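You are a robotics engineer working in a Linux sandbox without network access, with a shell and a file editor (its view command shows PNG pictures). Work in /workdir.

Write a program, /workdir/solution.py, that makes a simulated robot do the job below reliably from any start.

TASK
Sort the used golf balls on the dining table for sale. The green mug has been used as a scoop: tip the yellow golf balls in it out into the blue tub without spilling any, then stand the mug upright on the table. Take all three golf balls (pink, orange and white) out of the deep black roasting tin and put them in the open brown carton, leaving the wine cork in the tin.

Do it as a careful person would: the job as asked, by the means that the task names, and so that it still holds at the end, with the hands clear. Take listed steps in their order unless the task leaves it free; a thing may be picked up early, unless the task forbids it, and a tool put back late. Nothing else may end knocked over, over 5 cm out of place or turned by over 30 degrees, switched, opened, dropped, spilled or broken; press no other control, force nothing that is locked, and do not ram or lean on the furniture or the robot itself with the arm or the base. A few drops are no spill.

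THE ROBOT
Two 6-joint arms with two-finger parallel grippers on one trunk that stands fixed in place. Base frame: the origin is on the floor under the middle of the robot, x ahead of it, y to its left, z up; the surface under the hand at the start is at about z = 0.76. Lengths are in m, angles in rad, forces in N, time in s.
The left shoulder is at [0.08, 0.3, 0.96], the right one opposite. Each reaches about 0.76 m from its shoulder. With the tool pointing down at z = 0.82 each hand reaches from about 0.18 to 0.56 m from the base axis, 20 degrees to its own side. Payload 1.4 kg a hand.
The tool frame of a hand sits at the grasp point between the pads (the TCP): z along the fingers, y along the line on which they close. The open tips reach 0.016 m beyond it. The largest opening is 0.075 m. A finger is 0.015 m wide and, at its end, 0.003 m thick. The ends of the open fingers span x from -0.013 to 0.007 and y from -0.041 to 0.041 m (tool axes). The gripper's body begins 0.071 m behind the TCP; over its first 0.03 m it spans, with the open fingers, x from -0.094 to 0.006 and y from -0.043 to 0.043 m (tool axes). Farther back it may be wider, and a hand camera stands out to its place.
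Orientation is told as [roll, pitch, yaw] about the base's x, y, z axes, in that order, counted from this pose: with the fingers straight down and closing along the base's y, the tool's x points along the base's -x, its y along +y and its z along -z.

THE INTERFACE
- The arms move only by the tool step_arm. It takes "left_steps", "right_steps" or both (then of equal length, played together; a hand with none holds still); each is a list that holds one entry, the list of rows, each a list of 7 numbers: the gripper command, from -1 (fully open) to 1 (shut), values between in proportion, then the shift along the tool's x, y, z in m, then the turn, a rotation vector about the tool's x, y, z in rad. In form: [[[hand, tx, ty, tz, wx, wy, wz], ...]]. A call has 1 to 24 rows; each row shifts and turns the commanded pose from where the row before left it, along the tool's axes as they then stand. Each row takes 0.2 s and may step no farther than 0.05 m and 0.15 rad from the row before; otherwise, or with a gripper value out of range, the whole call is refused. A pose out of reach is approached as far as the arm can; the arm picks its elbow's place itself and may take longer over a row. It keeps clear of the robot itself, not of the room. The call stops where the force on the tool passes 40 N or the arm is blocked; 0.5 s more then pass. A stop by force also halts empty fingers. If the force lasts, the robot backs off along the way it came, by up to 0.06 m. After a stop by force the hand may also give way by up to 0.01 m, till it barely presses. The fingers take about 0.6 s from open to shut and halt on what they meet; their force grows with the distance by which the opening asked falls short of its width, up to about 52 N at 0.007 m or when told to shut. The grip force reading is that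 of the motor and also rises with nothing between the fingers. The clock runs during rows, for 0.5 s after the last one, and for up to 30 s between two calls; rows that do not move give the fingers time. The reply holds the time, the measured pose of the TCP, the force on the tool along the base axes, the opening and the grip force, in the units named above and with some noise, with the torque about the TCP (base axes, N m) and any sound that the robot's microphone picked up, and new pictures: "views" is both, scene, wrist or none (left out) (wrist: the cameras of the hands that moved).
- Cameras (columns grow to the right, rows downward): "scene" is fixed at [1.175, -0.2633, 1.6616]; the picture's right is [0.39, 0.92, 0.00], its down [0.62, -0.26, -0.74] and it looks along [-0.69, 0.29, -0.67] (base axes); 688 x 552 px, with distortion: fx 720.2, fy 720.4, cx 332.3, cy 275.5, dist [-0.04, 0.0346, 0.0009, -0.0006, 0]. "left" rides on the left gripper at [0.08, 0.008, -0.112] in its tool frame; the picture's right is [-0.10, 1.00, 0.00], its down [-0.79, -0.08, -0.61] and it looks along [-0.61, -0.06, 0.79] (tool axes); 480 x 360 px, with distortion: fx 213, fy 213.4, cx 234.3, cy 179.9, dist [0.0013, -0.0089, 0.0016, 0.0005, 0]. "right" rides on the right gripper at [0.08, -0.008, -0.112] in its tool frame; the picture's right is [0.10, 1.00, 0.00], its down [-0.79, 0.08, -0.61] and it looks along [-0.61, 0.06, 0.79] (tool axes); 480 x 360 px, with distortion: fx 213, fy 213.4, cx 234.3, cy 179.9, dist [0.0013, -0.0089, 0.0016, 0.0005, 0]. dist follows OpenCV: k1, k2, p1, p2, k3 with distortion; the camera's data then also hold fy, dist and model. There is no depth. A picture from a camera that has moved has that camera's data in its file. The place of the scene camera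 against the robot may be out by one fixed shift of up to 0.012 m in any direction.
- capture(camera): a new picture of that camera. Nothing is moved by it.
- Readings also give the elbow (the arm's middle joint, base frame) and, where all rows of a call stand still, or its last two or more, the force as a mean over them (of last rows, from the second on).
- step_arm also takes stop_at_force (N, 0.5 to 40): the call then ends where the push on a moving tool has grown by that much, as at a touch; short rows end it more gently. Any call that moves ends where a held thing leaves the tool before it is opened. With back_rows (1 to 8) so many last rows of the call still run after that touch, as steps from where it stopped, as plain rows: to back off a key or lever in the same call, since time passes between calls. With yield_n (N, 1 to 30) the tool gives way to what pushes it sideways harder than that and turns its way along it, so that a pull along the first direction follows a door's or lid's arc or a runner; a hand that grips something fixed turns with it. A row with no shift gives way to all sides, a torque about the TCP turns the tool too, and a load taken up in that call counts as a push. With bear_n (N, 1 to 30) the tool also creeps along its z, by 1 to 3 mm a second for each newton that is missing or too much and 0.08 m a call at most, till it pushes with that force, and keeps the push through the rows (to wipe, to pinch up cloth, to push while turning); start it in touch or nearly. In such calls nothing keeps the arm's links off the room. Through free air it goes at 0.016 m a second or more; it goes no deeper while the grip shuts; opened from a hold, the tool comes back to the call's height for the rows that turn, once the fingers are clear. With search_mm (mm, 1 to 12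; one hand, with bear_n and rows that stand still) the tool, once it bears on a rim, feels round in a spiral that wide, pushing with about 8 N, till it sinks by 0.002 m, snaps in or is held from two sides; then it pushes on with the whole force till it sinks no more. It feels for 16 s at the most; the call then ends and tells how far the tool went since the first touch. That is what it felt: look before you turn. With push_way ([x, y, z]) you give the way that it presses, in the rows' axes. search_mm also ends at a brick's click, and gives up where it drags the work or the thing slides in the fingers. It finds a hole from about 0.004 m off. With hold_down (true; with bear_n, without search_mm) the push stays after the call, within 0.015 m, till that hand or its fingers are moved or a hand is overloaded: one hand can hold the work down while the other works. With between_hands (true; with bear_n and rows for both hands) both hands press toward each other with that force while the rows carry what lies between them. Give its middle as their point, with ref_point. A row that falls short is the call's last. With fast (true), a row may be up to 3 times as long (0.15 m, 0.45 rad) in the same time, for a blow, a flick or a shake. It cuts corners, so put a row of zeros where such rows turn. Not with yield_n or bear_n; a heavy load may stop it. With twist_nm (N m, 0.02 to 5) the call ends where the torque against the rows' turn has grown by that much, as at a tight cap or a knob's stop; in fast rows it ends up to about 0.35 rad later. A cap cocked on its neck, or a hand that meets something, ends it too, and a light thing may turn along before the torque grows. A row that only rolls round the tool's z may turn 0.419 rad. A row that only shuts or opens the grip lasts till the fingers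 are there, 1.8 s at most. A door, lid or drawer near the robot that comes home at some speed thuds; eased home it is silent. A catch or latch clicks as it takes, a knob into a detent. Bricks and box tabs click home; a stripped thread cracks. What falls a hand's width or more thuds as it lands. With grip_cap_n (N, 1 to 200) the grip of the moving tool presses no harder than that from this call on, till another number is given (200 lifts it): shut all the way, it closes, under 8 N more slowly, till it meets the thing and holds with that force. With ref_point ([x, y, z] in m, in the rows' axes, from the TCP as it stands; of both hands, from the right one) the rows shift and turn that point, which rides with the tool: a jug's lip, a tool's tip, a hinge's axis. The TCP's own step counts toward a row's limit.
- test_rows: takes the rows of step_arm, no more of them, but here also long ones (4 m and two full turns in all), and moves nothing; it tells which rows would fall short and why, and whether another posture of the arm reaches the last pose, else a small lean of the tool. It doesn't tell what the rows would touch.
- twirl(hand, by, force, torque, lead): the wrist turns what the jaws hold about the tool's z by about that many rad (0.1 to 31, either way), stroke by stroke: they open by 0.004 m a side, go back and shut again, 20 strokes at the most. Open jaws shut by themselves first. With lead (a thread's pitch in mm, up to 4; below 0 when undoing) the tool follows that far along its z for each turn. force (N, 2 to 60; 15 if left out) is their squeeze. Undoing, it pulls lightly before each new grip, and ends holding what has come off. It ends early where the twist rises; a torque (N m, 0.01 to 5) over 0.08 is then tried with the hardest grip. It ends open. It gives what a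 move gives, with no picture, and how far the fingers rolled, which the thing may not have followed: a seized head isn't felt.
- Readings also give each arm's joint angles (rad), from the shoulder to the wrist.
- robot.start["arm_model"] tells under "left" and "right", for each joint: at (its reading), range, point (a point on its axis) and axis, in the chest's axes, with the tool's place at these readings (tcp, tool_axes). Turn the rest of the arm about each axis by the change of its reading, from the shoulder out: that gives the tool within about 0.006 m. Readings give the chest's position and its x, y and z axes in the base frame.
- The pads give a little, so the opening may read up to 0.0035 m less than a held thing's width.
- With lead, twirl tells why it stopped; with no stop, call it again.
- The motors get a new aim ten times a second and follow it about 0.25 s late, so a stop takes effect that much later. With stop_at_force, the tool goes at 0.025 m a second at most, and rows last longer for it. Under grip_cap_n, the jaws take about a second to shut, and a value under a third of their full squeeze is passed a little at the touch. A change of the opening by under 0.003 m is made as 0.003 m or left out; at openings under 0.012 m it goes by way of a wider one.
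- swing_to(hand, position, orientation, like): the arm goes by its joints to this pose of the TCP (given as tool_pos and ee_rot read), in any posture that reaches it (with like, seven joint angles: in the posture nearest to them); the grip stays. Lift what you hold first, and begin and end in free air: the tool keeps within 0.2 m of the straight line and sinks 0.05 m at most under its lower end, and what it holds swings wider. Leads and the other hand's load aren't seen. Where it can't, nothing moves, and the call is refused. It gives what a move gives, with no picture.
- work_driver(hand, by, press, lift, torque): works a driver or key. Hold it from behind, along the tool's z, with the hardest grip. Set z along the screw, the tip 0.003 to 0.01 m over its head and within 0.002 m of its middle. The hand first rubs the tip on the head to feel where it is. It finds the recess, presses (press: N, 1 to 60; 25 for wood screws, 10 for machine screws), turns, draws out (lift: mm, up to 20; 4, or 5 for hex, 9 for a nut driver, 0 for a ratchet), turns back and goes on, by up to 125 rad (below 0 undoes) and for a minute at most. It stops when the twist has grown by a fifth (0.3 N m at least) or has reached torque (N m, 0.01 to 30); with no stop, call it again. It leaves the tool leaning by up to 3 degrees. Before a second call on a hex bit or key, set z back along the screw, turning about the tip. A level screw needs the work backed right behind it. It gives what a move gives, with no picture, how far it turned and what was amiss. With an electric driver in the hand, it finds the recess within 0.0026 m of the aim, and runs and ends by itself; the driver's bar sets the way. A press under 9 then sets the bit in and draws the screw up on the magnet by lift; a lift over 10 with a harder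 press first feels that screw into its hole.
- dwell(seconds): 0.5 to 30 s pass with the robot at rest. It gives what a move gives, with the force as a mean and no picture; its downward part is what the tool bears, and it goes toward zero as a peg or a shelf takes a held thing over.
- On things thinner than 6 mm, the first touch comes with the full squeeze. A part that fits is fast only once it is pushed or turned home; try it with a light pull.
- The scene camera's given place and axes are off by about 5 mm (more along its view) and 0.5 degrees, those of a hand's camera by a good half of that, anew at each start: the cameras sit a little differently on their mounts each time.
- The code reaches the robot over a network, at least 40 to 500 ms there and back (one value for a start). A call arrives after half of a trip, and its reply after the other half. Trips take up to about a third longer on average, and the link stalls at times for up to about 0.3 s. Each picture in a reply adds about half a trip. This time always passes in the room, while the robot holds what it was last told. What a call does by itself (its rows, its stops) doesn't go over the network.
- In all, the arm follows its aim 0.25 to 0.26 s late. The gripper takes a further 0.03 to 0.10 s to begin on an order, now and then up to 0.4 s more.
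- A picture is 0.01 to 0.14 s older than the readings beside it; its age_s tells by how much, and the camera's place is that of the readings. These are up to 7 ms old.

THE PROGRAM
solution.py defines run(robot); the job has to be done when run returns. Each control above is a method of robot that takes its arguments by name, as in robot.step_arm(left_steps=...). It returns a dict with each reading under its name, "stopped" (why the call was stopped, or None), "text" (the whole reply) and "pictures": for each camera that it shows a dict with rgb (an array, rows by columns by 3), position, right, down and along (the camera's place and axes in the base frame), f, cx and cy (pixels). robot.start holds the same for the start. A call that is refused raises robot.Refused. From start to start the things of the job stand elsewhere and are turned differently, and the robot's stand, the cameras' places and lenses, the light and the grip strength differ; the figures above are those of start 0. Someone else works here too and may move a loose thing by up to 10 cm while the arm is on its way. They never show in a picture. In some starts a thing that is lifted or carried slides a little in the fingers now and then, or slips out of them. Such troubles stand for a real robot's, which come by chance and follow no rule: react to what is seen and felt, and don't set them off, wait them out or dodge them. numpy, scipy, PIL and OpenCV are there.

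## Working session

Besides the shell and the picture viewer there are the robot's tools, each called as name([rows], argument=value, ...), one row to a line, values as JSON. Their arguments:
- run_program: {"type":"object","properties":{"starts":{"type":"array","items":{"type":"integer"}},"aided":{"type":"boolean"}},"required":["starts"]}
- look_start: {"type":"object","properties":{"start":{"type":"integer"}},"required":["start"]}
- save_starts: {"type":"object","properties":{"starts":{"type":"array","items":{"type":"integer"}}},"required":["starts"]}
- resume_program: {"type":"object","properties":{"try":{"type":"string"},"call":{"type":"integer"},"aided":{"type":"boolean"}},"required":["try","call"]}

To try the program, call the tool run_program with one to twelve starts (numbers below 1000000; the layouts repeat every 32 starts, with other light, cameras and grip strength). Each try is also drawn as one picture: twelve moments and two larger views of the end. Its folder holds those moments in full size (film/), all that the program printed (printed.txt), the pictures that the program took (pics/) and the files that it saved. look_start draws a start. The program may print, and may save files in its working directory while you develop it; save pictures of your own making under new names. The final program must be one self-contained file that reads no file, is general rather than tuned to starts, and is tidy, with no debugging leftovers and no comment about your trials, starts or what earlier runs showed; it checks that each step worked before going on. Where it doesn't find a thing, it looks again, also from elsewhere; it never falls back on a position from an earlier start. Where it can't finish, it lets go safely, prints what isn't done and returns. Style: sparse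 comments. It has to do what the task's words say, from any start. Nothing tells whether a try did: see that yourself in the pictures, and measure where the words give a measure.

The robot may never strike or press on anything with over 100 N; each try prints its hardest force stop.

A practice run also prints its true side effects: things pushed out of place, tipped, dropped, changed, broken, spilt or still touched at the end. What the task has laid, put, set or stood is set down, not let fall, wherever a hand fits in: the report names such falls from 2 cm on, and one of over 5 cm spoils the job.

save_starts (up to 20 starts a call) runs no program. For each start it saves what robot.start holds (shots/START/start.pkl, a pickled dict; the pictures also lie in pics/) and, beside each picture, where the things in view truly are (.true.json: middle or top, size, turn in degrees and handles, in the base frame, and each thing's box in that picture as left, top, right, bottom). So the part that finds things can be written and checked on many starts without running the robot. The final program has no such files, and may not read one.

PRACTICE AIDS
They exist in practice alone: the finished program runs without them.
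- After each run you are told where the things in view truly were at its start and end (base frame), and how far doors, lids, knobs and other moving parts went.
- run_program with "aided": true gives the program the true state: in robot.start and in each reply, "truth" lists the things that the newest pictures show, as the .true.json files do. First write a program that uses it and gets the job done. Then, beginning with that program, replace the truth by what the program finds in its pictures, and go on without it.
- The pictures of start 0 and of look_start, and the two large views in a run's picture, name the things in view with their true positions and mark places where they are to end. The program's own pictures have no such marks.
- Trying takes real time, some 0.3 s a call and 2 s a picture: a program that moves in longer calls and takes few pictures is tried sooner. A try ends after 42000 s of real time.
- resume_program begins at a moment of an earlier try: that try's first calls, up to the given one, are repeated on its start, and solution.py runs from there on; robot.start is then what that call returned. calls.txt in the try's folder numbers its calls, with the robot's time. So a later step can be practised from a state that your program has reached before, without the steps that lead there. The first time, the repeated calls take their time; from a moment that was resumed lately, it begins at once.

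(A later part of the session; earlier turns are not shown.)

```bash
cd /workdir/dev && cat build.sh && wc -l p[0-9]_*.py && cat p1_geometry.py p2_vision.py
```

```text
#!/bin/bash
cd /workdir/dev
cat p[0-9]_*.py > lib.py
cat lib.py ${1:-} > ../solution.py
  137 p1_geometry.py
  270 p2_vision.py
  339 p3_find.py
  214 p4_arm.py
  178 p5_plan.py
  514 p6_task.py
 1652 total
"""Tips the mug's golf balls into the tub, then moves the tin's three balls to the carton."""
import copy
import itertools

import cv2
import numpy as np
from scipy import ndimage
from scipy.optimize import least_squares
from scipy.spatial.transform import Rotation

HOMES = {"orange": "carton", "white": "carton", "pink": "carton", "yellow": "tub"}
SALE = ("orange", "white", "pink")
TABLE = 0.76
MIDDLE = np.array([0.52, 0.0, TABLE])  # of the part of the table that the hands reach
BALL_R = 0.0214
MUG_R, MUG_H, MUG_MIDDLE = 0.039, 0.095, np.array([0.003, 0.0, 0.045])
HANDLE = 0.001 * np.array([(x, 0, z) for x, z in [(41, 13), (48, 15), (56, 20), (63, 28), (69, 39), (72.5, 51), (71.5, 62),
                                                  (67, 71), (60, 77), (52, 79), (43, 76)]])  # its middle line
TUB = (0.13, 0.13, 0.045, 0.014)  # length, width, height, corner radius
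CARTON = (0.14, 0.10, 0.045, 0.001)
TIN = (0.275, 0.20, 0.075, 0.016)
CORK_R, CORK_H = 0.012, 0.048
OPENING, RELEASE = 0.075, 0.049
CAMERA = np.array([0.08, 0.0, -0.112])  # in the tool frame
FINGER = 0.001 * np.array([(-40, 3, -12.5), (-2, -1.3, 7.5), (7.5, 0.7, 17), (7, 7, -12.5), (10.7, 19.7, -52),
                           (16, 16.5, -62)])  # its outline as the hand's camera sees it
BALL_IN_TOOL = np.array([-0.003, 0.0, 0.004])
PINCH_Z, PINCH_TOP = 0.078, 0.091  # the height of the grip on the mug's wall: aimed at, and at the most
PINCH_OPENING, PINCH_PUSH = 0.029, 0.007  # the soft arm is aimed this much lower, to edge past a ball
POUR = [(0, 0.085), (15, 0.06), (30, 0.04), (45, 0.03), (57, 0.028), (68, 0.028), (76, 0.028), (84, 0.028), (92, 0.028),
        (101, 0.028), (110, 0.028)]  # tilt in degrees, and how far the lip stays short of the tub's middle
UP = np.array([0.0, 0.0, 1.0])
FINGERS_DOWN = np.diag([-1.0, 1.0, -1.0])
rad = np.radians


# ---------------------------------------------------------------- geometry

def rot(v):
    return cv2.Rodrigues(np.asarray(v, float))[0]


def rotvec(R):
    return Rotation.from_matrix(R).as_rotvec()


def about_z(angle):
    return rot([0.0, 0.0, angle])


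def unit(v):
    return v / np.maximum(np.linalg.norm(v, axis=-1, keepdims=True), 1e-9)


def heading(angle):
    return np.array([np.cos(angle), np.sin(angle), 0.0])


def bearing(v):
    return np.arctan2(v[1], v[0])


def wrap(angle, period=2 * np.pi):
    return (angle + period / 2) % period - period / 2


def apart(a, b):
    return float(np.hypot(a[0] - b[0], a[1] - b[1]))


def hand_axes(yaw, lean):
    """Tool axes with the fingers leaning from straight down toward the heading yaw."""
    return about_z(yaw) @ rot([0.0, -lean, 0.0]) @ FINGERS_DOWN


class Pose:
    def __init__(self, p, R):
        self.p, self.R = np.array(p, float), np.array(R, float)

    def __matmul__(self, other):
        if isinstance(other, Pose):
            return Pose(self.p + self.R @ other.p, self.R @ other.R)
        return np.asarray(other, float) @ self.R.T + self.p

    def inv(self):
        return Pose(-self.R.T @ self.p, self.R.T)

    def shifted(self, d):
        return Pose(self.p + d, self.R)

    def toward(self, other, t):
        return Pose(self.p + t * (other.p - self.p), self.R @ rot(t * rotvec(self.R.T @ other.R)))

    def gap(self, other):
        return np.linalg.norm(other.p - self.p), np.linalg.norm(rotvec(self.R.T @ other.R))

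    @property
    def yaw(self):
        return bearing(self.R[:, 0])


def standing(x, y, yaw, z=TABLE):
    return Pose([x, y, z], about_z(yaw))


def ring(radius, z, n=48):
    t = np.linspace(0, 2 * np.pi, n, endpoint=False)
    return np.c_[radius * np.cos(t), radius * np.sin(t), np.full(n, z)]


def outline(box, z, inset=0.0):
    """Points round a box's rounded outline at the height z."""
    a, b, r = box[0] / 2 - inset, box[1] / 2 - inset, max(box[3] - inset, 0.0005)
    corners = []
    for k, (sx, sy) in enumerate([(1, 1), (-1, 1), (-1, -1), (1, -1)]):
        t = (k + np.linspace(0, 1, 5)) * np.pi / 2
        corners.append(np.c_[sx * (a - r) + r * np.cos(t), sy * (b - r) + r * np.sin(t), np.full(5, z)])
    return np.vstack(corners)


def mug_body():
    return np.vstack([ring(MUG_R - 0.004, 0), ring(MUG_R - 0.001, 0.0015), ring(MUG_R, 0.005), ring(MUG_R, MUG_H - 0.001)])


def mug_handle():
    around = unit(np.array([d for d in itertools.product((-1, 0, 1), repeat=3) if any(d)])) * [0.0045, 0.0065, 0.0045]
    return (HANDLE[:, None] + around).reshape(-1, 3)


def mug_points():
    return np.vstack([*[ring(MUG_R, z, 24) for z in np.linspace(0, MUG_H, 9)], ring(0.02, 0, 8), mug_handle()[::3]])


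def ball_points(middle):
    return middle + np.vstack([ring(BALL_R * np.cos(t), BALL_R * np.sin(t), 12) for t in rad([-75, -45, -15, 15, 45, 75])])


# ---------------------------------------------------------------- pictures

class View:
    """One picture with its camera; a hand's picture also knows what the hand hides."""

    def __init__(self, picture, tool=None, opening=OPENING):
        self.rgb = picture["rgb"].astype(np.float32)
        self.h, self.w = self.rgb.shape[:2]
        self.eye = np.array(picture["position"], float)
        self.axes = np.array([picture["right"], picture["down"], picture["along"]], float)
        self.f = np.array([picture["f"], picture.get("fy", picture["f"])], float)
        self.c = np.array([picture["cx"], picture["cy"]], float)
        self.dist = np.array(picture.get("dist", np.zeros(5)), float)
        self.tool = tool
        self.sway = 1e-4 if tool is None else 0.05  # how far the camera may lean unbeknown, in rad
        self.hidden = np.zeros((self.h, self.w), np.uint8)
        self.layers = {}
        if tool is not None:
            self.hide_hand(opening)

    def hide_hand(self, opening):
        finger = np.array([[0.006, 0, 0.017], [-0.011, 0, 0.017], [0.006, 0.003, 0.017], [0.008, 0, -0.06],
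                           [-0.09, 0, -0.06], [0.008, 0.03, -0.054], [0.008, 0.03, -0.075]])
        body = [[x, y, z] for x in (-0.09, 0.006) for y in (-0.06, 0.06) for z in (-0.064, -0.11)]
        for part in (body, *[(finger + [0, opening / 2, 0]) * [1, s, 1] for s in (-1, 1)]):
            self.hidden |= self.region(self.tool @ part)
        self.hidden = cv2.dilate(self.hidden, cv2.getStructuringElement(cv2.MORPH_ELLIPSE, (11, 11)))

    def without(self, *bodies):
        """The same picture, less what these convex bodies hide."""
        other = copy.copy(self)
        for body in bodies:
            other.hidden = other.hidden | cv2.dilate(self.region(body), np.ones((7, 7), np.uint8))
        return other

    def within(self, mouth):
        """The same picture, as far as it shows through an opening."""
        other = copy.copy(self)
        other.hidden = self.hidden | (1 - self.region(mouth))
        return other

    def moved(self, by, sway):
        """The same picture, taken from a corrected place."""
        other = copy.copy(self)
        other.eye, other.axes, other.tool, other.sway = by @ self.eye, self.axes @ by.R.T, by @ self.tool, sway
        return other

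    def project(self, points):
        v = (np.asarray(points, float) - self.eye) @ self.axes.T
        xy = v[..., :2] / np.maximum(v[..., 2:], 0.005)
        r2 = np.minimum((xy ** 2).sum(-1, keepdims=True), 2.5)
        k1, k2, p1, p2, k3 = self.dist
        skew = np.array([p2, p1])
        xy = xy * (1 + r2 * (k1 + r2 * (k2 + r2 * k3)) + 2 * np.clip(xy @ skew, -0.01, 0.01)[..., None]) + r2 * skew
        return xy * self.f + self.c

    def rays(self, uv):
        K = np.array([[self.f[0], 0, self.c[0]], [0, self.f[1], self.c[1]], [0, 0, 1]])
        xy = cv2.undistortPoints(np.asarray(uv, float).reshape(-1, 1, 2), K, self.dist).reshape(-1, 2)
        return unit(np.c_[xy, np.ones(len(xy))] @ self.axes)

    def at_height(self, uv, z):
        d = self.rays(uv)
        return self.eye + d * ((z - self.eye[2]) / np.minimum(d[:, 2], -1e-3))[:, None]

    def pixels_per_m(self, point):
        return self.f[0] / max((point - self.eye) @ self.axes[2], 0.02)

    def sample(self, layer, uv):
        flat = np.clip(uv.reshape(-1, 2), -1e4, 1e4)
        return ndimage.map_coordinates(layer, flat.T[::-1], order=1, mode="nearest").reshape(uv.shape[:-1])

    def shows(self, uv):
        u, v = np.moveaxis(np.clip(uv, -9, 9999).round().astype(int), -1, 0)
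        inside = (u > 0) & (v > 0) & (u < self.w - 1) & (v < self.h - 1)
        return inside & (self.hidden[v.clip(0, self.h - 1), u.clip(0, self.w - 1)] == 0)

    def region(self, points):
        mask = np.zeros((self.h, self.w), np.uint8)
        uv = np.clip(self.project(points), -3000, 3000)
        cv2.fillConvexPoly(mask, cv2.convexHull((uv * 8).round().astype(np.int32)), 1, shift=3)
        return mask

    def layer(self, name):
        """How strongly each pixel has a colour, in grey levels."""
        if name not in self.layers:
            r, g, b = cv2.split(cv2.GaussianBlur(self.rgb, (0, 0), 0.7))
            self.layers[name] = LAYERS[name](r, g, b)
        return self.layers[name]

    def mask(self, name, slack=0.0):
        share, least = MASKS[name]
        level = self.layer(name)
        return ((level > (share - slack) * self.layer("light")) & (level > least)).astype(np.uint8)

    def blobs(self, mask, least=12):
        n, labels, stats, middles = cv2.connectedComponentsWithStats(mask.astype(np.uint8))
        order = [i for i in np.argsort(-stats[:, 4]) if i > 0 and stats[i, 4] >= least]
        return [(labels == i, stats[i, 4], middles[i]) for i in order[:25]]


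LAYERS = {
    "light": lambda r, g, b: np.maximum(np.maximum(r, g), b),
    "grey": lambda r, g, b: (r + g + b) / 3,
    "red": lambda r, g, b: r,
    "warm": lambda r, g, b: r - b,
    "green": lambda r, g, b: np.minimum(g - r, g - b),
    "blue": lambda r, g, b: np.minimum(b - r, 2 * (b - g)),
    "yellow": lambda r, g, b: np.minimum(r, g) - b - np.abs(r - g),
    "orange": lambda r, g, b: np.minimum(r - g, 3 * (g - b) + 0.1 * r),
    "pink": lambda r, g, b: np.minimum(r - g, 3 * (b - g) + 0.45 * r),
    "black": lambda r, g, b: np.maximum(np.clip((34 - np.maximum(r, b)) / 16, 0, 1), 0.8 * (b < 110) * (b > r) * (b < 1.4 * g)),
    "white": lambda r, g, b: np.minimum(np.minimum(r, g), b) - 0.4 * np.maximum(r - b, 0),
}
MASKS = {"green": (0.17, 9), "blue": (0.38, 18), "yellow": (0.42, 18), "orange": (0.42, 30), "pink": (0.27, 16),
         "white": (0.68, 60)}  # least share of the brightness, and least level


def rim_of_hull(view, points, spacing=4.0):
    """Points along the outline of a convex body in a picture, and the outline's outward normals."""
    uv = view.project(points)
    order = cv2.convexHull(uv.astype(np.float32), returnPoints=False).ravel()
    return along_path(view, points[np.r_[order, order[0]]], uv.mean(0), spacing)


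def along_path(view, path, inside, spacing=4.0):
    uv = view.project(path)
    step = np.diff(uv, axis=0)
    length = np.minimum(np.linalg.norm(step, axis=1), 500) + 1e-6
    s = np.r_[0, np.cumsum(length)]
    at = np.linspace(0, s[-1], int(np.clip(s[-1] / spacing, 12, 200)) + 1)[:-1] + 1e-7
    i = np.searchsorted(s, at) - 1
    points = path[i] + ((at - s[i]) / length[i])[:, None] * (path[i + 1] - path[i])
    normals = unit(step[i] @ np.array([[0, 1], [-1, 0]]))
    return points, normals * np.sign(((uv[i] - inside) * normals).sum(1, keepdims=True))


def colour_step(name):
    def strength(view, lines):
        level = view.sample(view.layer(name), lines)
        light = view.sample(view.layer("light"), lines)
        drop = -np.gradient(level, axis=1) * 2
        coloured = np.roll(level / (light + 10), 5, axis=1) > 0.6 * MASKS[name][0]
        return drop * coloured / 6
    return strength


def fit_edges(view, model, place, start, spread, reaches=(16, 10, 6, 4, 3, 3)):
    """Moves a model's parameters till its edges lie on the picture's.

    Returns the parameters, the share of its visible edges that were met, and the share that is visible.
    """
    start, spread = np.array(start, float), np.array(spread, float)
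    x = start.copy()
    met = seen = 0.0
    for reach in reaches:
        pose = place(x)
        points, normals = zip(*[edges(view, pose) for edges, _ in model])
        cuts = np.cumsum([len(p) for p in points])[:-1]
        points, normals = np.vstack(points), np.vstack(normals)
        local, uv = pose.inv() @ points, view.project(points)
        offsets = np.arange(-reach - 3, reach + 3.1, 0.5)
        lines = uv[:, None] + offsets[:, None] * normals[:, None]
        score = np.vstack([strength(view, part) for (_, strength), part in zip(model, np.split(lines, cuts))])
        score *= view.shows(lines) * (np.abs(offsets) <= reach)
        best = np.argmax(score * np.exp(-0.5 * (offsets / reach) ** 2), axis=1).clip(1, len(offsets) - 2)
        lo, mid, hi = (score[np.arange(len(uv)), best + k] for k in (-1, 0, 1))
        shift = offsets[best] + 0.25 * np.clip((hi - lo) / np.maximum(2 * mid - lo - hi, 1e-6), -1, 1)
        visible = view.shows(uv + 2 * normals) & view.shows(uv - 2 * normals)
        weight = np.clip(mid, 0, 1) * (mid > 0.4) * visible * view.shows(uv + (shift + 1.5)[:, None] * normals)
        if (weight > 0).sum() < 8:
            return x, 0.0, visible.mean()
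        target = (uv * normals).sum(1) + shift

        def miss(y):
            return (view.project(place(y) @ local) * normals).sum(1) - target

        for _ in range(3):
            e = miss(x)
            J = np.stack([(miss(x + 0.01 * d) - e) / 0.01 for d in np.diag(spread)], axis=1)
            w = weight / (1 + (e / (0.25 * reach)) ** 2) / (0.3 * reach) ** 2
            x = x - spread * np.linalg.solve(J.T @ (J * w[:, None]) + np.eye(len(x)), J.T @ (w * e) + (x - start) / spread)
        met = ((np.abs(miss(x)) < 1.5) & (weight > 0)).sum() / max(visible.sum(), 1)
        seen = visible.mean()
    return x, met, seen


def any_step(view, lines):
    change = sum(np.gradient(view.sample(view.layer(name), lines), axis=1) ** 2 for name in ("grey", "warm", "green"))
    return 2 * np.sqrt(change) / (2.5 + 0.025 * view.sample(view.layer("light"), lines))


def dark_step(view, lines):
    light = view.sample(view.layer("light"), lines)
    return 2 * np.gradient(light, axis=1) / 6 * (np.roll(light, 5, axis=1) < 30)


def card_step(view, lines):
    """The step up from a carton's shaded inside to its lit rim."""
    red = view.sample(view.layer("red"), lines)
    brown = np.roll(view.sample(view.layer("warm"), lines) > 0.25 * red + 3, 4, axis=1)
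    return 2 * np.gradient(red, axis=1) / (2 + 0.02 * red) * brown


def card_border(view, lines):
    red = view.sample(view.layer("red"), lines)
    return any_step(view, lines) * np.roll(view.sample(view.layer("warm"), lines) > 0.2 * red + 3, 4, axis=1)


def finger_border(view, lines):
    return any_step(view, lines) / 3 * np.roll(view.sample(view.layer("warm"), lines) < 14, 5, axis=1)


def mug_edges(view, pose, with_handle=True):
    """The border of the mug's green outside."""
    eye = pose.inv() @ view.eye
    body, handle = pose @ mug_body(), pose @ mug_handle()
    points, normals = rim_of_hull(view, body)
    keep = cv2.dilate(view.region(handle), np.ones((5, 5), np.uint8)).astype(np.float32)
    keep = (view.sample(keep, view.project(points)) < 0.5) | (not with_handle)
    parts = []
    if eye[2] > MUG_H:
        keep &= (pose.inv() @ points)[:, 2] < MUG_H - 0.004
        t = bearing(eye) + np.linspace(-0.9, 0.9, 25) * np.arccos(min(MUG_R / np.hypot(*eye[:2]), 1))
        lip = pose @ np.c_[(MUG_R - 0.001) * np.cos(t), (MUG_R - 0.001) * np.sin(t), 0 * t + MUG_H]
        parts.append(along_path(view, lip, view.project(pose @ [0, 0, -0.05])))
    parts.append((points[keep], normals[keep]))
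    points, normals = rim_of_hull(view, handle, 2.5)
    keep = cv2.dilate(view.region(body), np.ones((5, 5), np.uint8)).astype(np.float32)
    keep = (view.sample(keep, view.project(points)) < 0.5) & with_handle
    parts.append((points[keep], normals[keep]))
    return np.vstack([p for p, _ in parts]), np.vstack([n for _, n in parts])


def box_body(box):
    return np.vstack([outline(box, 0.002, 0.001), outline(box, box[2])])


def box_edges(box, above=0.0):
    """A box's outline above a share of its height; lower down, labels and mirroring walls may blur it."""
    def edges(view, pose):
        points, normals = rim_of_hull(view, pose @ box_body(box))
        keep = (pose.inv() @ points)[:, 2] > above * box[2]
        return points[keep], normals[keep]
    return edges


def carton_edges(view, pose):
    rim = pose @ outline(CARTON, CARTON[2], 0.003)
    return along_path(view, np.vstack([rim, rim[:1]]), view.project(rim.mean(0)))


def ball_edges(view, pose):
    sight = pose.p - view.eye
    sine = BALL_R / np.linalg.norm(sight)
    a = unit(np.cross(sight, view.axes[0]))
    disc = ring(BALL_R * np.sqrt(1 - sine ** 2), -BALL_R * sine) @ np.array([a, np.cross(unit(sight), a), unit(sight)])
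    return along_path(view, pose.p + np.vstack([disc, disc[:1]]), view.project(pose.p), 2.5)


def on_table(view):
    """Places a thing by x, y, z, yaw and the two angles by which the hand leans unbeknown to its motors."""
    pivot = view.eye if view.tool is None else view.tool.p

    def place(x):
        back = rot([-x[4], -x[5], 0.0])
        return Pose(pivot + back @ (x[:3] - pivot), back @ about_z(x[3]))
    return place
```

```bash
cd /workdir/dev && cat p3_find.py
```

```text
# ---------------------------------------------------------------- finding things

MODELS = {  # each thing's edges, and how they look
    "mug": [(mug_edges, colour_step("green"))],
    "mug body": [(lambda view, pose: mug_edges(view, pose, False), colour_step("green"))],
    "tub": [(box_edges(TUB, 0.3), colour_step("blue"))],
    "carton": [(carton_edges, card_step), (box_edges(CARTON), card_border)],
    "tin": [(box_edges(TIN, 0.3), dark_step)],
    "ball": [(ball_edges, any_step)],
}


class Sighting:
    """A thing's pose on the table, its pose as the leaning camera sees it, and the shares of its edges that fit and show."""

    def __init__(self, view, x, met, seen):
        self.pose, self.lean, self.apparent = Pose(x[:3], about_z(x[3])), x[4:], on_table(view)(x)
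        self.met, self.seen = met, seen


def in_zone(p, margin=0.0):
    return 0.28 - margin < p[0] < 0.76 + margin and abs(p[1]) < 0.55 + margin


def fit_standing(view, model, pose, turn=0.2, lean=(0.0, 0.0)):
    height, reaches = (0.001, (8, 6, 4, 3, 3)) if view.tool is None else (0.006, (18, 12, 8, 5, 3, 3))
    start = [*pose.p[:2], TABLE, pose.yaw, *lean]
    spread = [0.02, 0.02, height, turn, view.sway, view.sway]
    return Sighting(view, *fit_edges(view, MODELS[model], on_table(view), start, spread, reaches))


def fit_again(view, model, pose):
    """Fits a thing at or close to the place where it was."""
    best = fit_standing(view, model, pose, 0.1)
    for shift in ring(0.01, 0.0, 5):
        if best.met < 0.78:
            best = max(best, fit_standing(view, model, pose.shifted(shift), 0.1), key=lambda s: s.met)
    return best


def overlap(view, mask, body, pose, mouth=None):
    drawn = view.region(pose @ body) & (1 - view.hidden)
    if mouth is not None and view.eye[2] > TABLE + mouth[0, 2]:
        drawn &= 1 - view.region(pose @ mouth)
    return cv2.countNonZero(drawn & mask) / max(cv2.countNonZero(drawn | mask), 1)


def climb(score, x, steps):
    x, best = np.array(x, float), score(x)
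    for scale in (1.0, 0.5, 0.25):
        for _ in range(6):
            tries = [x + sign * scale * d for d in np.diag(steps) for sign in (-1, 1)]
            values = [score(t) for t in tries]
            if max(values) <= best:
                break
            x, best = tries[int(np.argmax(values))], max(values)
    return x, best


def blob_poses(view, mask, body, size, height, yaws, near, mouth=None):
    """Rough poses of the blobs that could be the thing, best first."""
    found = []
    for blob, area, middle in view.blobs(mask & (1 - view.hidden), 60):
        p = view.at_height(middle, TABLE + height)[0]
        share = area / (size * view.pixels_per_m(p)) ** 2
        if not in_zone(p, 0.03) or not 0.1 < share < 4 or (near is not None and apart(p, near) > 0.2):
            continue
        blob = blob.astype(np.uint8)

        def score(x):
            return overlap(view, blob, body, standing(*x), mouth)
        x = max(([p[0], p[1], yaw] for yaw in yaws), key=score)
        x, _ = climb(score, x, [0.016, 0.016, 0.2])
        x, value = climb(score, max(([x[0], x[1], x[2] + yaw] for yaw in yaws), key=score), [0.006, 0.006, 0.15])
        found.append((value, standing(*x)))
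    return [pose for value, pose in sorted(found, key=lambda f: -f[0]) if value > 0.35][:3]


def best_of(sightings, met=0.55, seen=0.35):
    good = [s for s in sightings if s.met > met and s.seen > seen and in_zone(s.pose.p)]
    return max(good, key=lambda s: s.met + 0.5 * s.seen, default=None)


def find_mug(view, near=None):
    """The upright mug; its x axis points along the handle."""
    green = view.mask("green")
    filled = cv2.morphologyEx(green, cv2.MORPH_CLOSE, np.ones((3, 3), np.uint8))
    found = []
    for pose in blob_poses(view, filled, mug_body()[::3], 0.075, 0.04, [0.0], near, ring(MUG_R - 0.003, MUG_H, 16)):
        body = fit_standing(view, "mug body", pose)
        level = np.clip(view.layer("green") / (view.layer("light") + 10), 0, 0.15)
        clear = 1.0 - cv2.dilate(view.region(body.apparent @ mug_body()), np.ones((3, 3), np.uint8))
        scores = []
        yaws = rad(np.arange(0, 360, 4))
        for yaw in yaws:
            turned = body.apparent @ standing(0, 0, yaw - body.pose.yaw, 0)
            uv = view.project(turned @ np.vstack([HANDLE, (HANDLE[1:] + HANDLE[:-1]) / 2]))
            scores.append(((view.sample(level, uv) - 0.05) * view.sample(clear, uv) * view.shows(uv)).sum())
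        scores = ndimage.gaussian_filter1d(np.array(scores), 1, mode="wrap") - 0.01 * np.cos(yaws)
        pose = standing(*body.pose.p[:2], yaws[np.argmax(scores)])
        found.append(fit_standing(view, "mug", pose, lean=body.lean))
    return best_of(found)


def find_tub(view, near=None):
    poses = blob_poses(view, view.mask("blue"), box_body(TUB), 0.13, 0.03, rad([0, 22, 45, 67]), near)
    return best_of(fit_standing(view, "tub", pose) for pose in poses)


def top_view(view, z, cell):
    """The picture laid flat on the plane at z, where it shows that plane, and the cells' places."""
    x, y = np.meshgrid(np.arange(0.2, 0.88, cell), np.arange(-0.62, 0.62, cell), indexing="ij")
    uv = view.project(np.stack([x, y, np.full_like(x, z)], -1))
    maps = np.clip(uv, -9, 9999).astype(np.float32)
    flat = cv2.remap(cv2.GaussianBlur(view.rgb, (0, 0), 0.6), maps[..., 0], maps[..., 1], cv2.INTER_LINEAR)
    return flat, view.shows(uv).astype(np.float32), x, y


def stencil(cell, yaw, inside):
    """A kernel over the cells whose places in a frame turned by yaw are inside."""
    k = np.arange(-int(0.2 / cell), int(0.2 / cell) + 1) * cell
    x, y = np.meshgrid(k, k, indexing="ij")
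    kernel = inside(x * np.cos(yaw) + y * np.sin(yaw), y * np.cos(yaw) - x * np.sin(yaw)).astype(np.float32)
    return kernel / kernel.sum()


def peaks(scores, yaws, x, y, near, count):
    best, which = np.max(scores, axis=0), np.argmax(scores, axis=0)
    best[(x < 0.3) | (x > 0.67) | (np.abs(y) > 0.5)] = -9
    if near is not None:
        best[np.hypot(x - near[0], y - near[1]) > 0.16] = -9
    poses = []
    for _ in range(count):
        i = np.unravel_index(np.argmax(best), best.shape)
        poses.append((best[i], standing(x[i], y[i], yaws[which[i]])))
        best[np.hypot(x - x[i], y - y[i]) < 0.015] = -9
    return poses


def find_tin(view, near=None):
    cell, yaws = 0.005, rad(np.arange(-90, 90, 7.5))
    flat, shown, x, y = top_view(view, TABLE + 0.6 * TIN[2], cell)
    black = (LAYERS["black"](*cv2.split(flat)) - 0.4) * shown
    a, b = TIN[0] / 2, TIN[1] / 2
    scores = []
    for yaw in yaws:
        inner = stencil(cell, yaw, lambda u, v: (abs(u) < a) & (abs(v) < b))
        outer = stencil(cell, yaw, lambda u, v: (abs(u) < a + 0.04) & (abs(v) < b + 0.04) & ((abs(u) > a) | (abs(v) > b)))
        scores.append(cv2.filter2D(black, -1, inner - 0.3 * outer, borderType=cv2.BORDER_CONSTANT))
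    (value, pose), = peaks(scores, yaws, x, y, near, 1)
    if value < 0.15:
        return None
    around = view.region(pose @ np.vstack([ring(0.22, 0, 16), ring(0.22, TIN[2], 16)])) & (1 - view.hidden)
    around &= view.layer("black") > 0.5

    def score(t):
        return overlap(view, around, box_body(TIN), standing(*t))
    rough = [climb(score, [*pose.p[:2], pose.yaw + turn], [0.016, 0.016, 0.15]) for turn in rad([0, 45, 90, 135])]
    return best_of(fit_standing(view, "tin", standing(*at)) for at, share in rough if share > 0.45)


def find_carton(view, near=None):
    cell, yaws = 0.003, rad(np.arange(-90, 90, 6))
    flat, shown, x, y = top_view(view, TABLE + CARTON[2], cell)
    r, g, b = cv2.split(np.log(cv2.GaussianBlur(flat, (0, 0), 1.0) + 6))
    woody = (r - g > 0.08) & (r - g < 0.55) & (g - b > 0.1) & (g > 3.2) & (shown > 0)
    if not woody.any():
        return None
    depth = (g - b) - 0.5 * g
    brown = (np.clip((depth - np.percentile(depth[woody], 40)) / 0.5, 0, 1) * woody - 0.3) * shown
    red = np.log(flat[..., 0] + 10)
    slope = [np.clip(d / 0.05, -2, 2) * cv2.erode(shown, np.ones((3, 3))) for d in np.gradient(red)]
    a, c = CARTON[0] / 2 - 0.003, CARTON[1] / 2 - 0.003
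    scores = []
    for yaw in yaws:
        score = 2 * cv2.filter2D(brown, -1, stencil(cell, yaw, lambda u, v: (abs(u) < a) & (abs(v) < c)))
        for k in range(4):
            out, half = (a, c) if k % 2 == 0 else (c, a)
            side = yaw + k * np.pi / 2
            rise = np.clip(slope[0] * np.cos(side) + slope[1] * np.sin(side), 0, 1).astype(np.float32)
            score += 0.4 * cv2.filter2D(rise, -1, stencil(cell, side, lambda u, v: (abs(u - out) < 0.004) & (abs(v) < half)))
        scores.append(score)
    found = [fit_again(view, "carton", pose) for value, pose in peaks(scores, yaws, x, y, near, 2) if value > 0.6]
    return best_of(found, met=0.56, seen=0.5)


def fit_ball(view, p):
    """A ball's middle from its outline; the farther off it is, the more its height is taken as known."""
    reaches = [max(BALL_R * view.pixels_per_m(p) * k, 2.0) for k in (0.35, 0.25, 0.15, 0.1, 0.08)]
    for height in (0.001,) if view.tool is None else (0.02, 0.001):
        fitted, met, seen = fit_edges(view, MODELS["ball"], lambda x: Pose(x, np.eye(3)), p, [0.02, 0.02, height], reaches)
        if abs(fitted[2] - p[2]) < 0.03:
            break
    trust = 1 / (1 + (np.linalg.norm(fitted - view.eye) / 0.2) ** 4)
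    return trust * fitted + (1 - trust) * view.at_height(view.project(fitted), p[2])[0], met, seen


def ball_flaws(view, colour, mask, p):
    """How far a ball's disc falls short of having this colour and of standing out from what is round it."""
    middle, edge = view.project(p), view.project(ball_edges(view, Pose(p, np.eye(3)))[0])
    *discs, around = (middle + k * (edge - middle) for k in (0.2, 0.4, 0.6, 0.8, 1.22))
    disc = np.vstack(discs)[view.shows(np.vstack(discs))]
    inside, shown = view.sample(mask, disc) > 0, view.shows(discs[-1]) & view.shows(around)
    if inside.sum() <= 0.45 * len(disc) or shown.mean() < 0.25:
        return 9.0
    light = view.sample(view.layer("light"), disc[inside])
    if colour != max(HOMES, key=lambda c: np.median(view.sample(view.layer(c), disc[inside]) / light) - MASKS[c][0]):
        return 9.0
    inner, outer = (view.sample(view.layer(colour), uv[shown]) for uv in (discs[-1], around))
    return 0.5 * (1 - inside.mean()) + 0.8 * np.mean(inner < 1.1 * outer + 12)


def find_balls(view, colour, near=None, within=0.2, doubt=0.6):
    """The middles of the balls of a colour that lie at about the table's height, best first."""
    found = []
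    for slack in (0.0, 0.07, 0.14):
        mask = cv2.morphologyEx(view.mask(colour, slack), cv2.MORPH_CLOSE, np.ones((3, 3), np.uint8)) & (1 - view.hidden)
        depth = cv2.distanceTransform(ndimage.binary_fill_holes(mask).astype(np.uint8), cv2.DIST_L2, 5)
        depth = cv2.GaussianBlur(depth, (0, 0), 1)
        v, u = np.nonzero((depth == ndimage.maximum_filter(depth, 7)) & (depth > 1.5))
        for i in np.argsort(-depth[v, u])[:200]:
            p = view.at_height([u[i], v[i]], TABLE + BALL_R + 0.003)[0]
            if not in_zone(p) or (near is not None and apart(p, near) > within):
                continue
            if not 0.35 < depth[v[i], u[i]] / (BALL_R * view.pixels_per_m(p)) < 1.45:
                continue
            if any(apart(p, q) < 0.02 and flaws < 0.3 for flaws, q in found):
                continue
            p, met, seen = fit_ball(view, p)
            flaws = (1 - met) + ball_flaws(view, colour, mask, p) + 0.2 * (1 - seen) + 0.5 * slack
            if flaws < doubt * (0.75 if colour == "white" else 1.0) and seen > 0.3:
                found.append((flaws, p))
    found = [p for _, p in sorted(found, key=lambda f: f[0])]
    return [p for i, p in enumerate(found) if all(apart(p, q) > 0.03 for q in found[:i])]


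def find_cork(view, tin):
    r, g, b = cv2.split(cv2.GaussianBlur(view.rgb, (0, 0), 1))
    size = int(0.045 * view.pixels_per_m(tin.p)) | 1
    raised = cv2.morphologyEx(r, cv2.MORPH_TOPHAT, np.ones((size, size), np.uint8))
    tan = (r - b > 0.2 * r) & (r - g > 0.08 * r) & (r - g < 0.4 * r) & (g > b) & (raised > 18)
    mask = tan & (view.region(tin @ outline(TIN, TIN[2], 0.006)) > view.hidden)
    for _, area, middle in view.blobs(cv2.morphologyEx(mask.astype(np.uint8), cv2.MORPH_OPEN, np.ones((4, 4)))):
        p = view.at_height(middle, TABLE + CORK_H / 2)[0]
        if 0.25 < area / (2 * CORK_R * CORK_H * view.pixels_per_m(p) ** 2) < 1.6:
            return p
    return None


def stretch(view, places):
    """By what factor the scene camera's given place makes the boxes seem too large."""
    heights = [fit_edges(view, MODELS[name], on_table(view), [*pose.p, pose.yaw, 0, 0], [0.1] * 4 + [view.sway] * 2, (3, 3, 2, 2))[0][2]
               for name, pose in places.items() if name != "mug"]
    return 1 + np.clip((np.median(heights or [TABLE]) - TABLE) / (view.eye[2] - TABLE), -0.04, 0.04)


def camera_shift(view, tool, opening):
    """How far a hand's camera sits from its given place, in the tool frame, going by the fingers' outlines."""
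    def finger(side):
        def edges(_, pose):
            path = pose @ ((FINGER + [0, opening / 2, 0]) * [1, side, 1])
            return along_path(view, path, view.project(path[[0, 1, 4]]).mean(0))
        return edges, finger_border

    x, met, _ = fit_edges(view, [finger(-1), finger(1)], lambda x: tool @ Pose(x[:3], rot(x[3:])), np.zeros(6), [0.005] * 6,
                          (20, 14, 10, 6, 4, 3, 3))
    return -x[:3] if met > 0.6 else np.zeros(3)


def locate(view, things):
    """The move of the camera that lays the edges of all these things on the picture's, or None."""
    things = [(model, pose) for model, pose in things if unit(pose.p - view.eye) @ view.axes[2] > 0.5]
    if len(things) < 3:
        return None
    scene = [(lambda _, world, drawn=edges(view, pose): (world @ drawn[0], drawn[1]), strength)
             for model, pose in things for edges, strength in MODELS[model]]
    weights = np.array([0.5 if model == "ball" else 1.0 for model, _ in things])

    def place(x):
        return Pose(view.tool.p + x[:3] - rot(x[3:]) @ view.tool.p, rot(x[3:]))

    def fit(start, reaches):
        return fit_edges(view, scene, place, start, [0.012] * 3 + [0.06] * 3, reaches)

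    def matches(x):
        """How many things fit, and how many are in sight."""
        met, seen = np.transpose([fit_edges(view, MODELS[model], lambda _: place(x) @ pose, [0], [1], (3,))[1:] for model, pose in things])
        return weights @ (met * np.minimum(2 * seen, 1)), weights @ np.minimum(2 * seen, 1), x

    fits = []
    for width in range(3 if view.sway > 0.02 else 1):
        turns = [t for t in itertools.product(range(-2, 3), range(-2, 3), range(-1, 2)) if max(map(abs, t)) == width]
        rough = sorted((fit([0, 0, 0, *0.07 * np.array(t)], (20, 14, 9, 6)) for t in turns), key=lambda f: -f[1])
        fits += [matches(fit(x, (9, 6, 4, 3, 3))[0]) for x, _, _ in rough[:5]]
        fitting, in_sight, x = max(fits, key=lambda f: f[0])
        if fitting > 0.75 * in_sight:
            break
    return place(x).inv() if fitting > max(1.8, 0.45 * in_sight) else None


def tub_stays(view, tub):
    """Whether the blue that shows round the tub's place lies within its outline, however little of it shows."""
    blue = (view.layer("blue") > 0.5 * view.layer("light") + 15) & (view.region(tub @ ring(0.2, 0.02)) > view.hidden)
    inside = view.region(tub @ np.vstack([outline(TUB, z, -0.012) for z in (0.0, TUB[2])]))
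    return (blue > inside).sum() < 0.025 * inside.sum()


def mug_in_hand(view, guess):
    """The mug's pose in the tool frame, if its wall is between the fingers, and the share of its edges that fit."""
    green = max(view.blobs(view.mask("green") & (1 - view.hidden)), key=lambda blob: blob[1], default=None)
    if green is None:
        return guess, 0.0
    blob, body = green[0].astype(np.uint8), mug_body()[::3]
    tries = [Pose(np.zeros(3), rot([0, pitch, 0])) @ guess @ standing(0, 0, 0, -slid)
             for pitch in rad([-30, -15, 0, 15, 30]) for slid in (0.0, 0.01, 0.02, 0.03)]
    best = (guess, 0.0)
    for held in [guess, *sorted(tries, key=lambda t: -overlap(view, blob, body, view.tool @ t))[:4]]:
        def place(x):
            return view.tool @ Pose(x[:3], rot(x[3:])) @ held
        spread = [0.01, 0.005, 0.01, 0.15, 0.15, 0.15]
        x, met, seen = fit_edges(view, MODELS["mug"], place, np.zeros(6), spread, (24, 16, 10, 6, 4, 3, 3))
        if seen > 0.4 and met > best[1]:
            best = (view.tool.inv() @ place(x), met)
        if best[1] > 0.85:
            break
    return best


def mug_contents(view, mug):
    """The side, counted from the handle, on which the mug's top ball leans on the wall; None if no ball shows."""
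    mug = fit_standing(view, "mug", mug, 0.05).apparent
    view = view.within(mug @ ring(MUG_R - 0.004, MUG_H))
    yellow = view.mask("yellow", 0.1) & (1 - view.hidden)
    if yellow.sum() < 0.015 * (1 - view.hidden).sum():
        return None
    bright = yellow & (view.layer("light") > 0.6 * np.percentile(view.layer("light")[yellow > 0], 80))
    return max(rad(np.arange(0, 360, 10)), key=lambda side: overlap(view, bright, ball_points(0.0135 * heading(side) + 0.062 * UP), mug))
```

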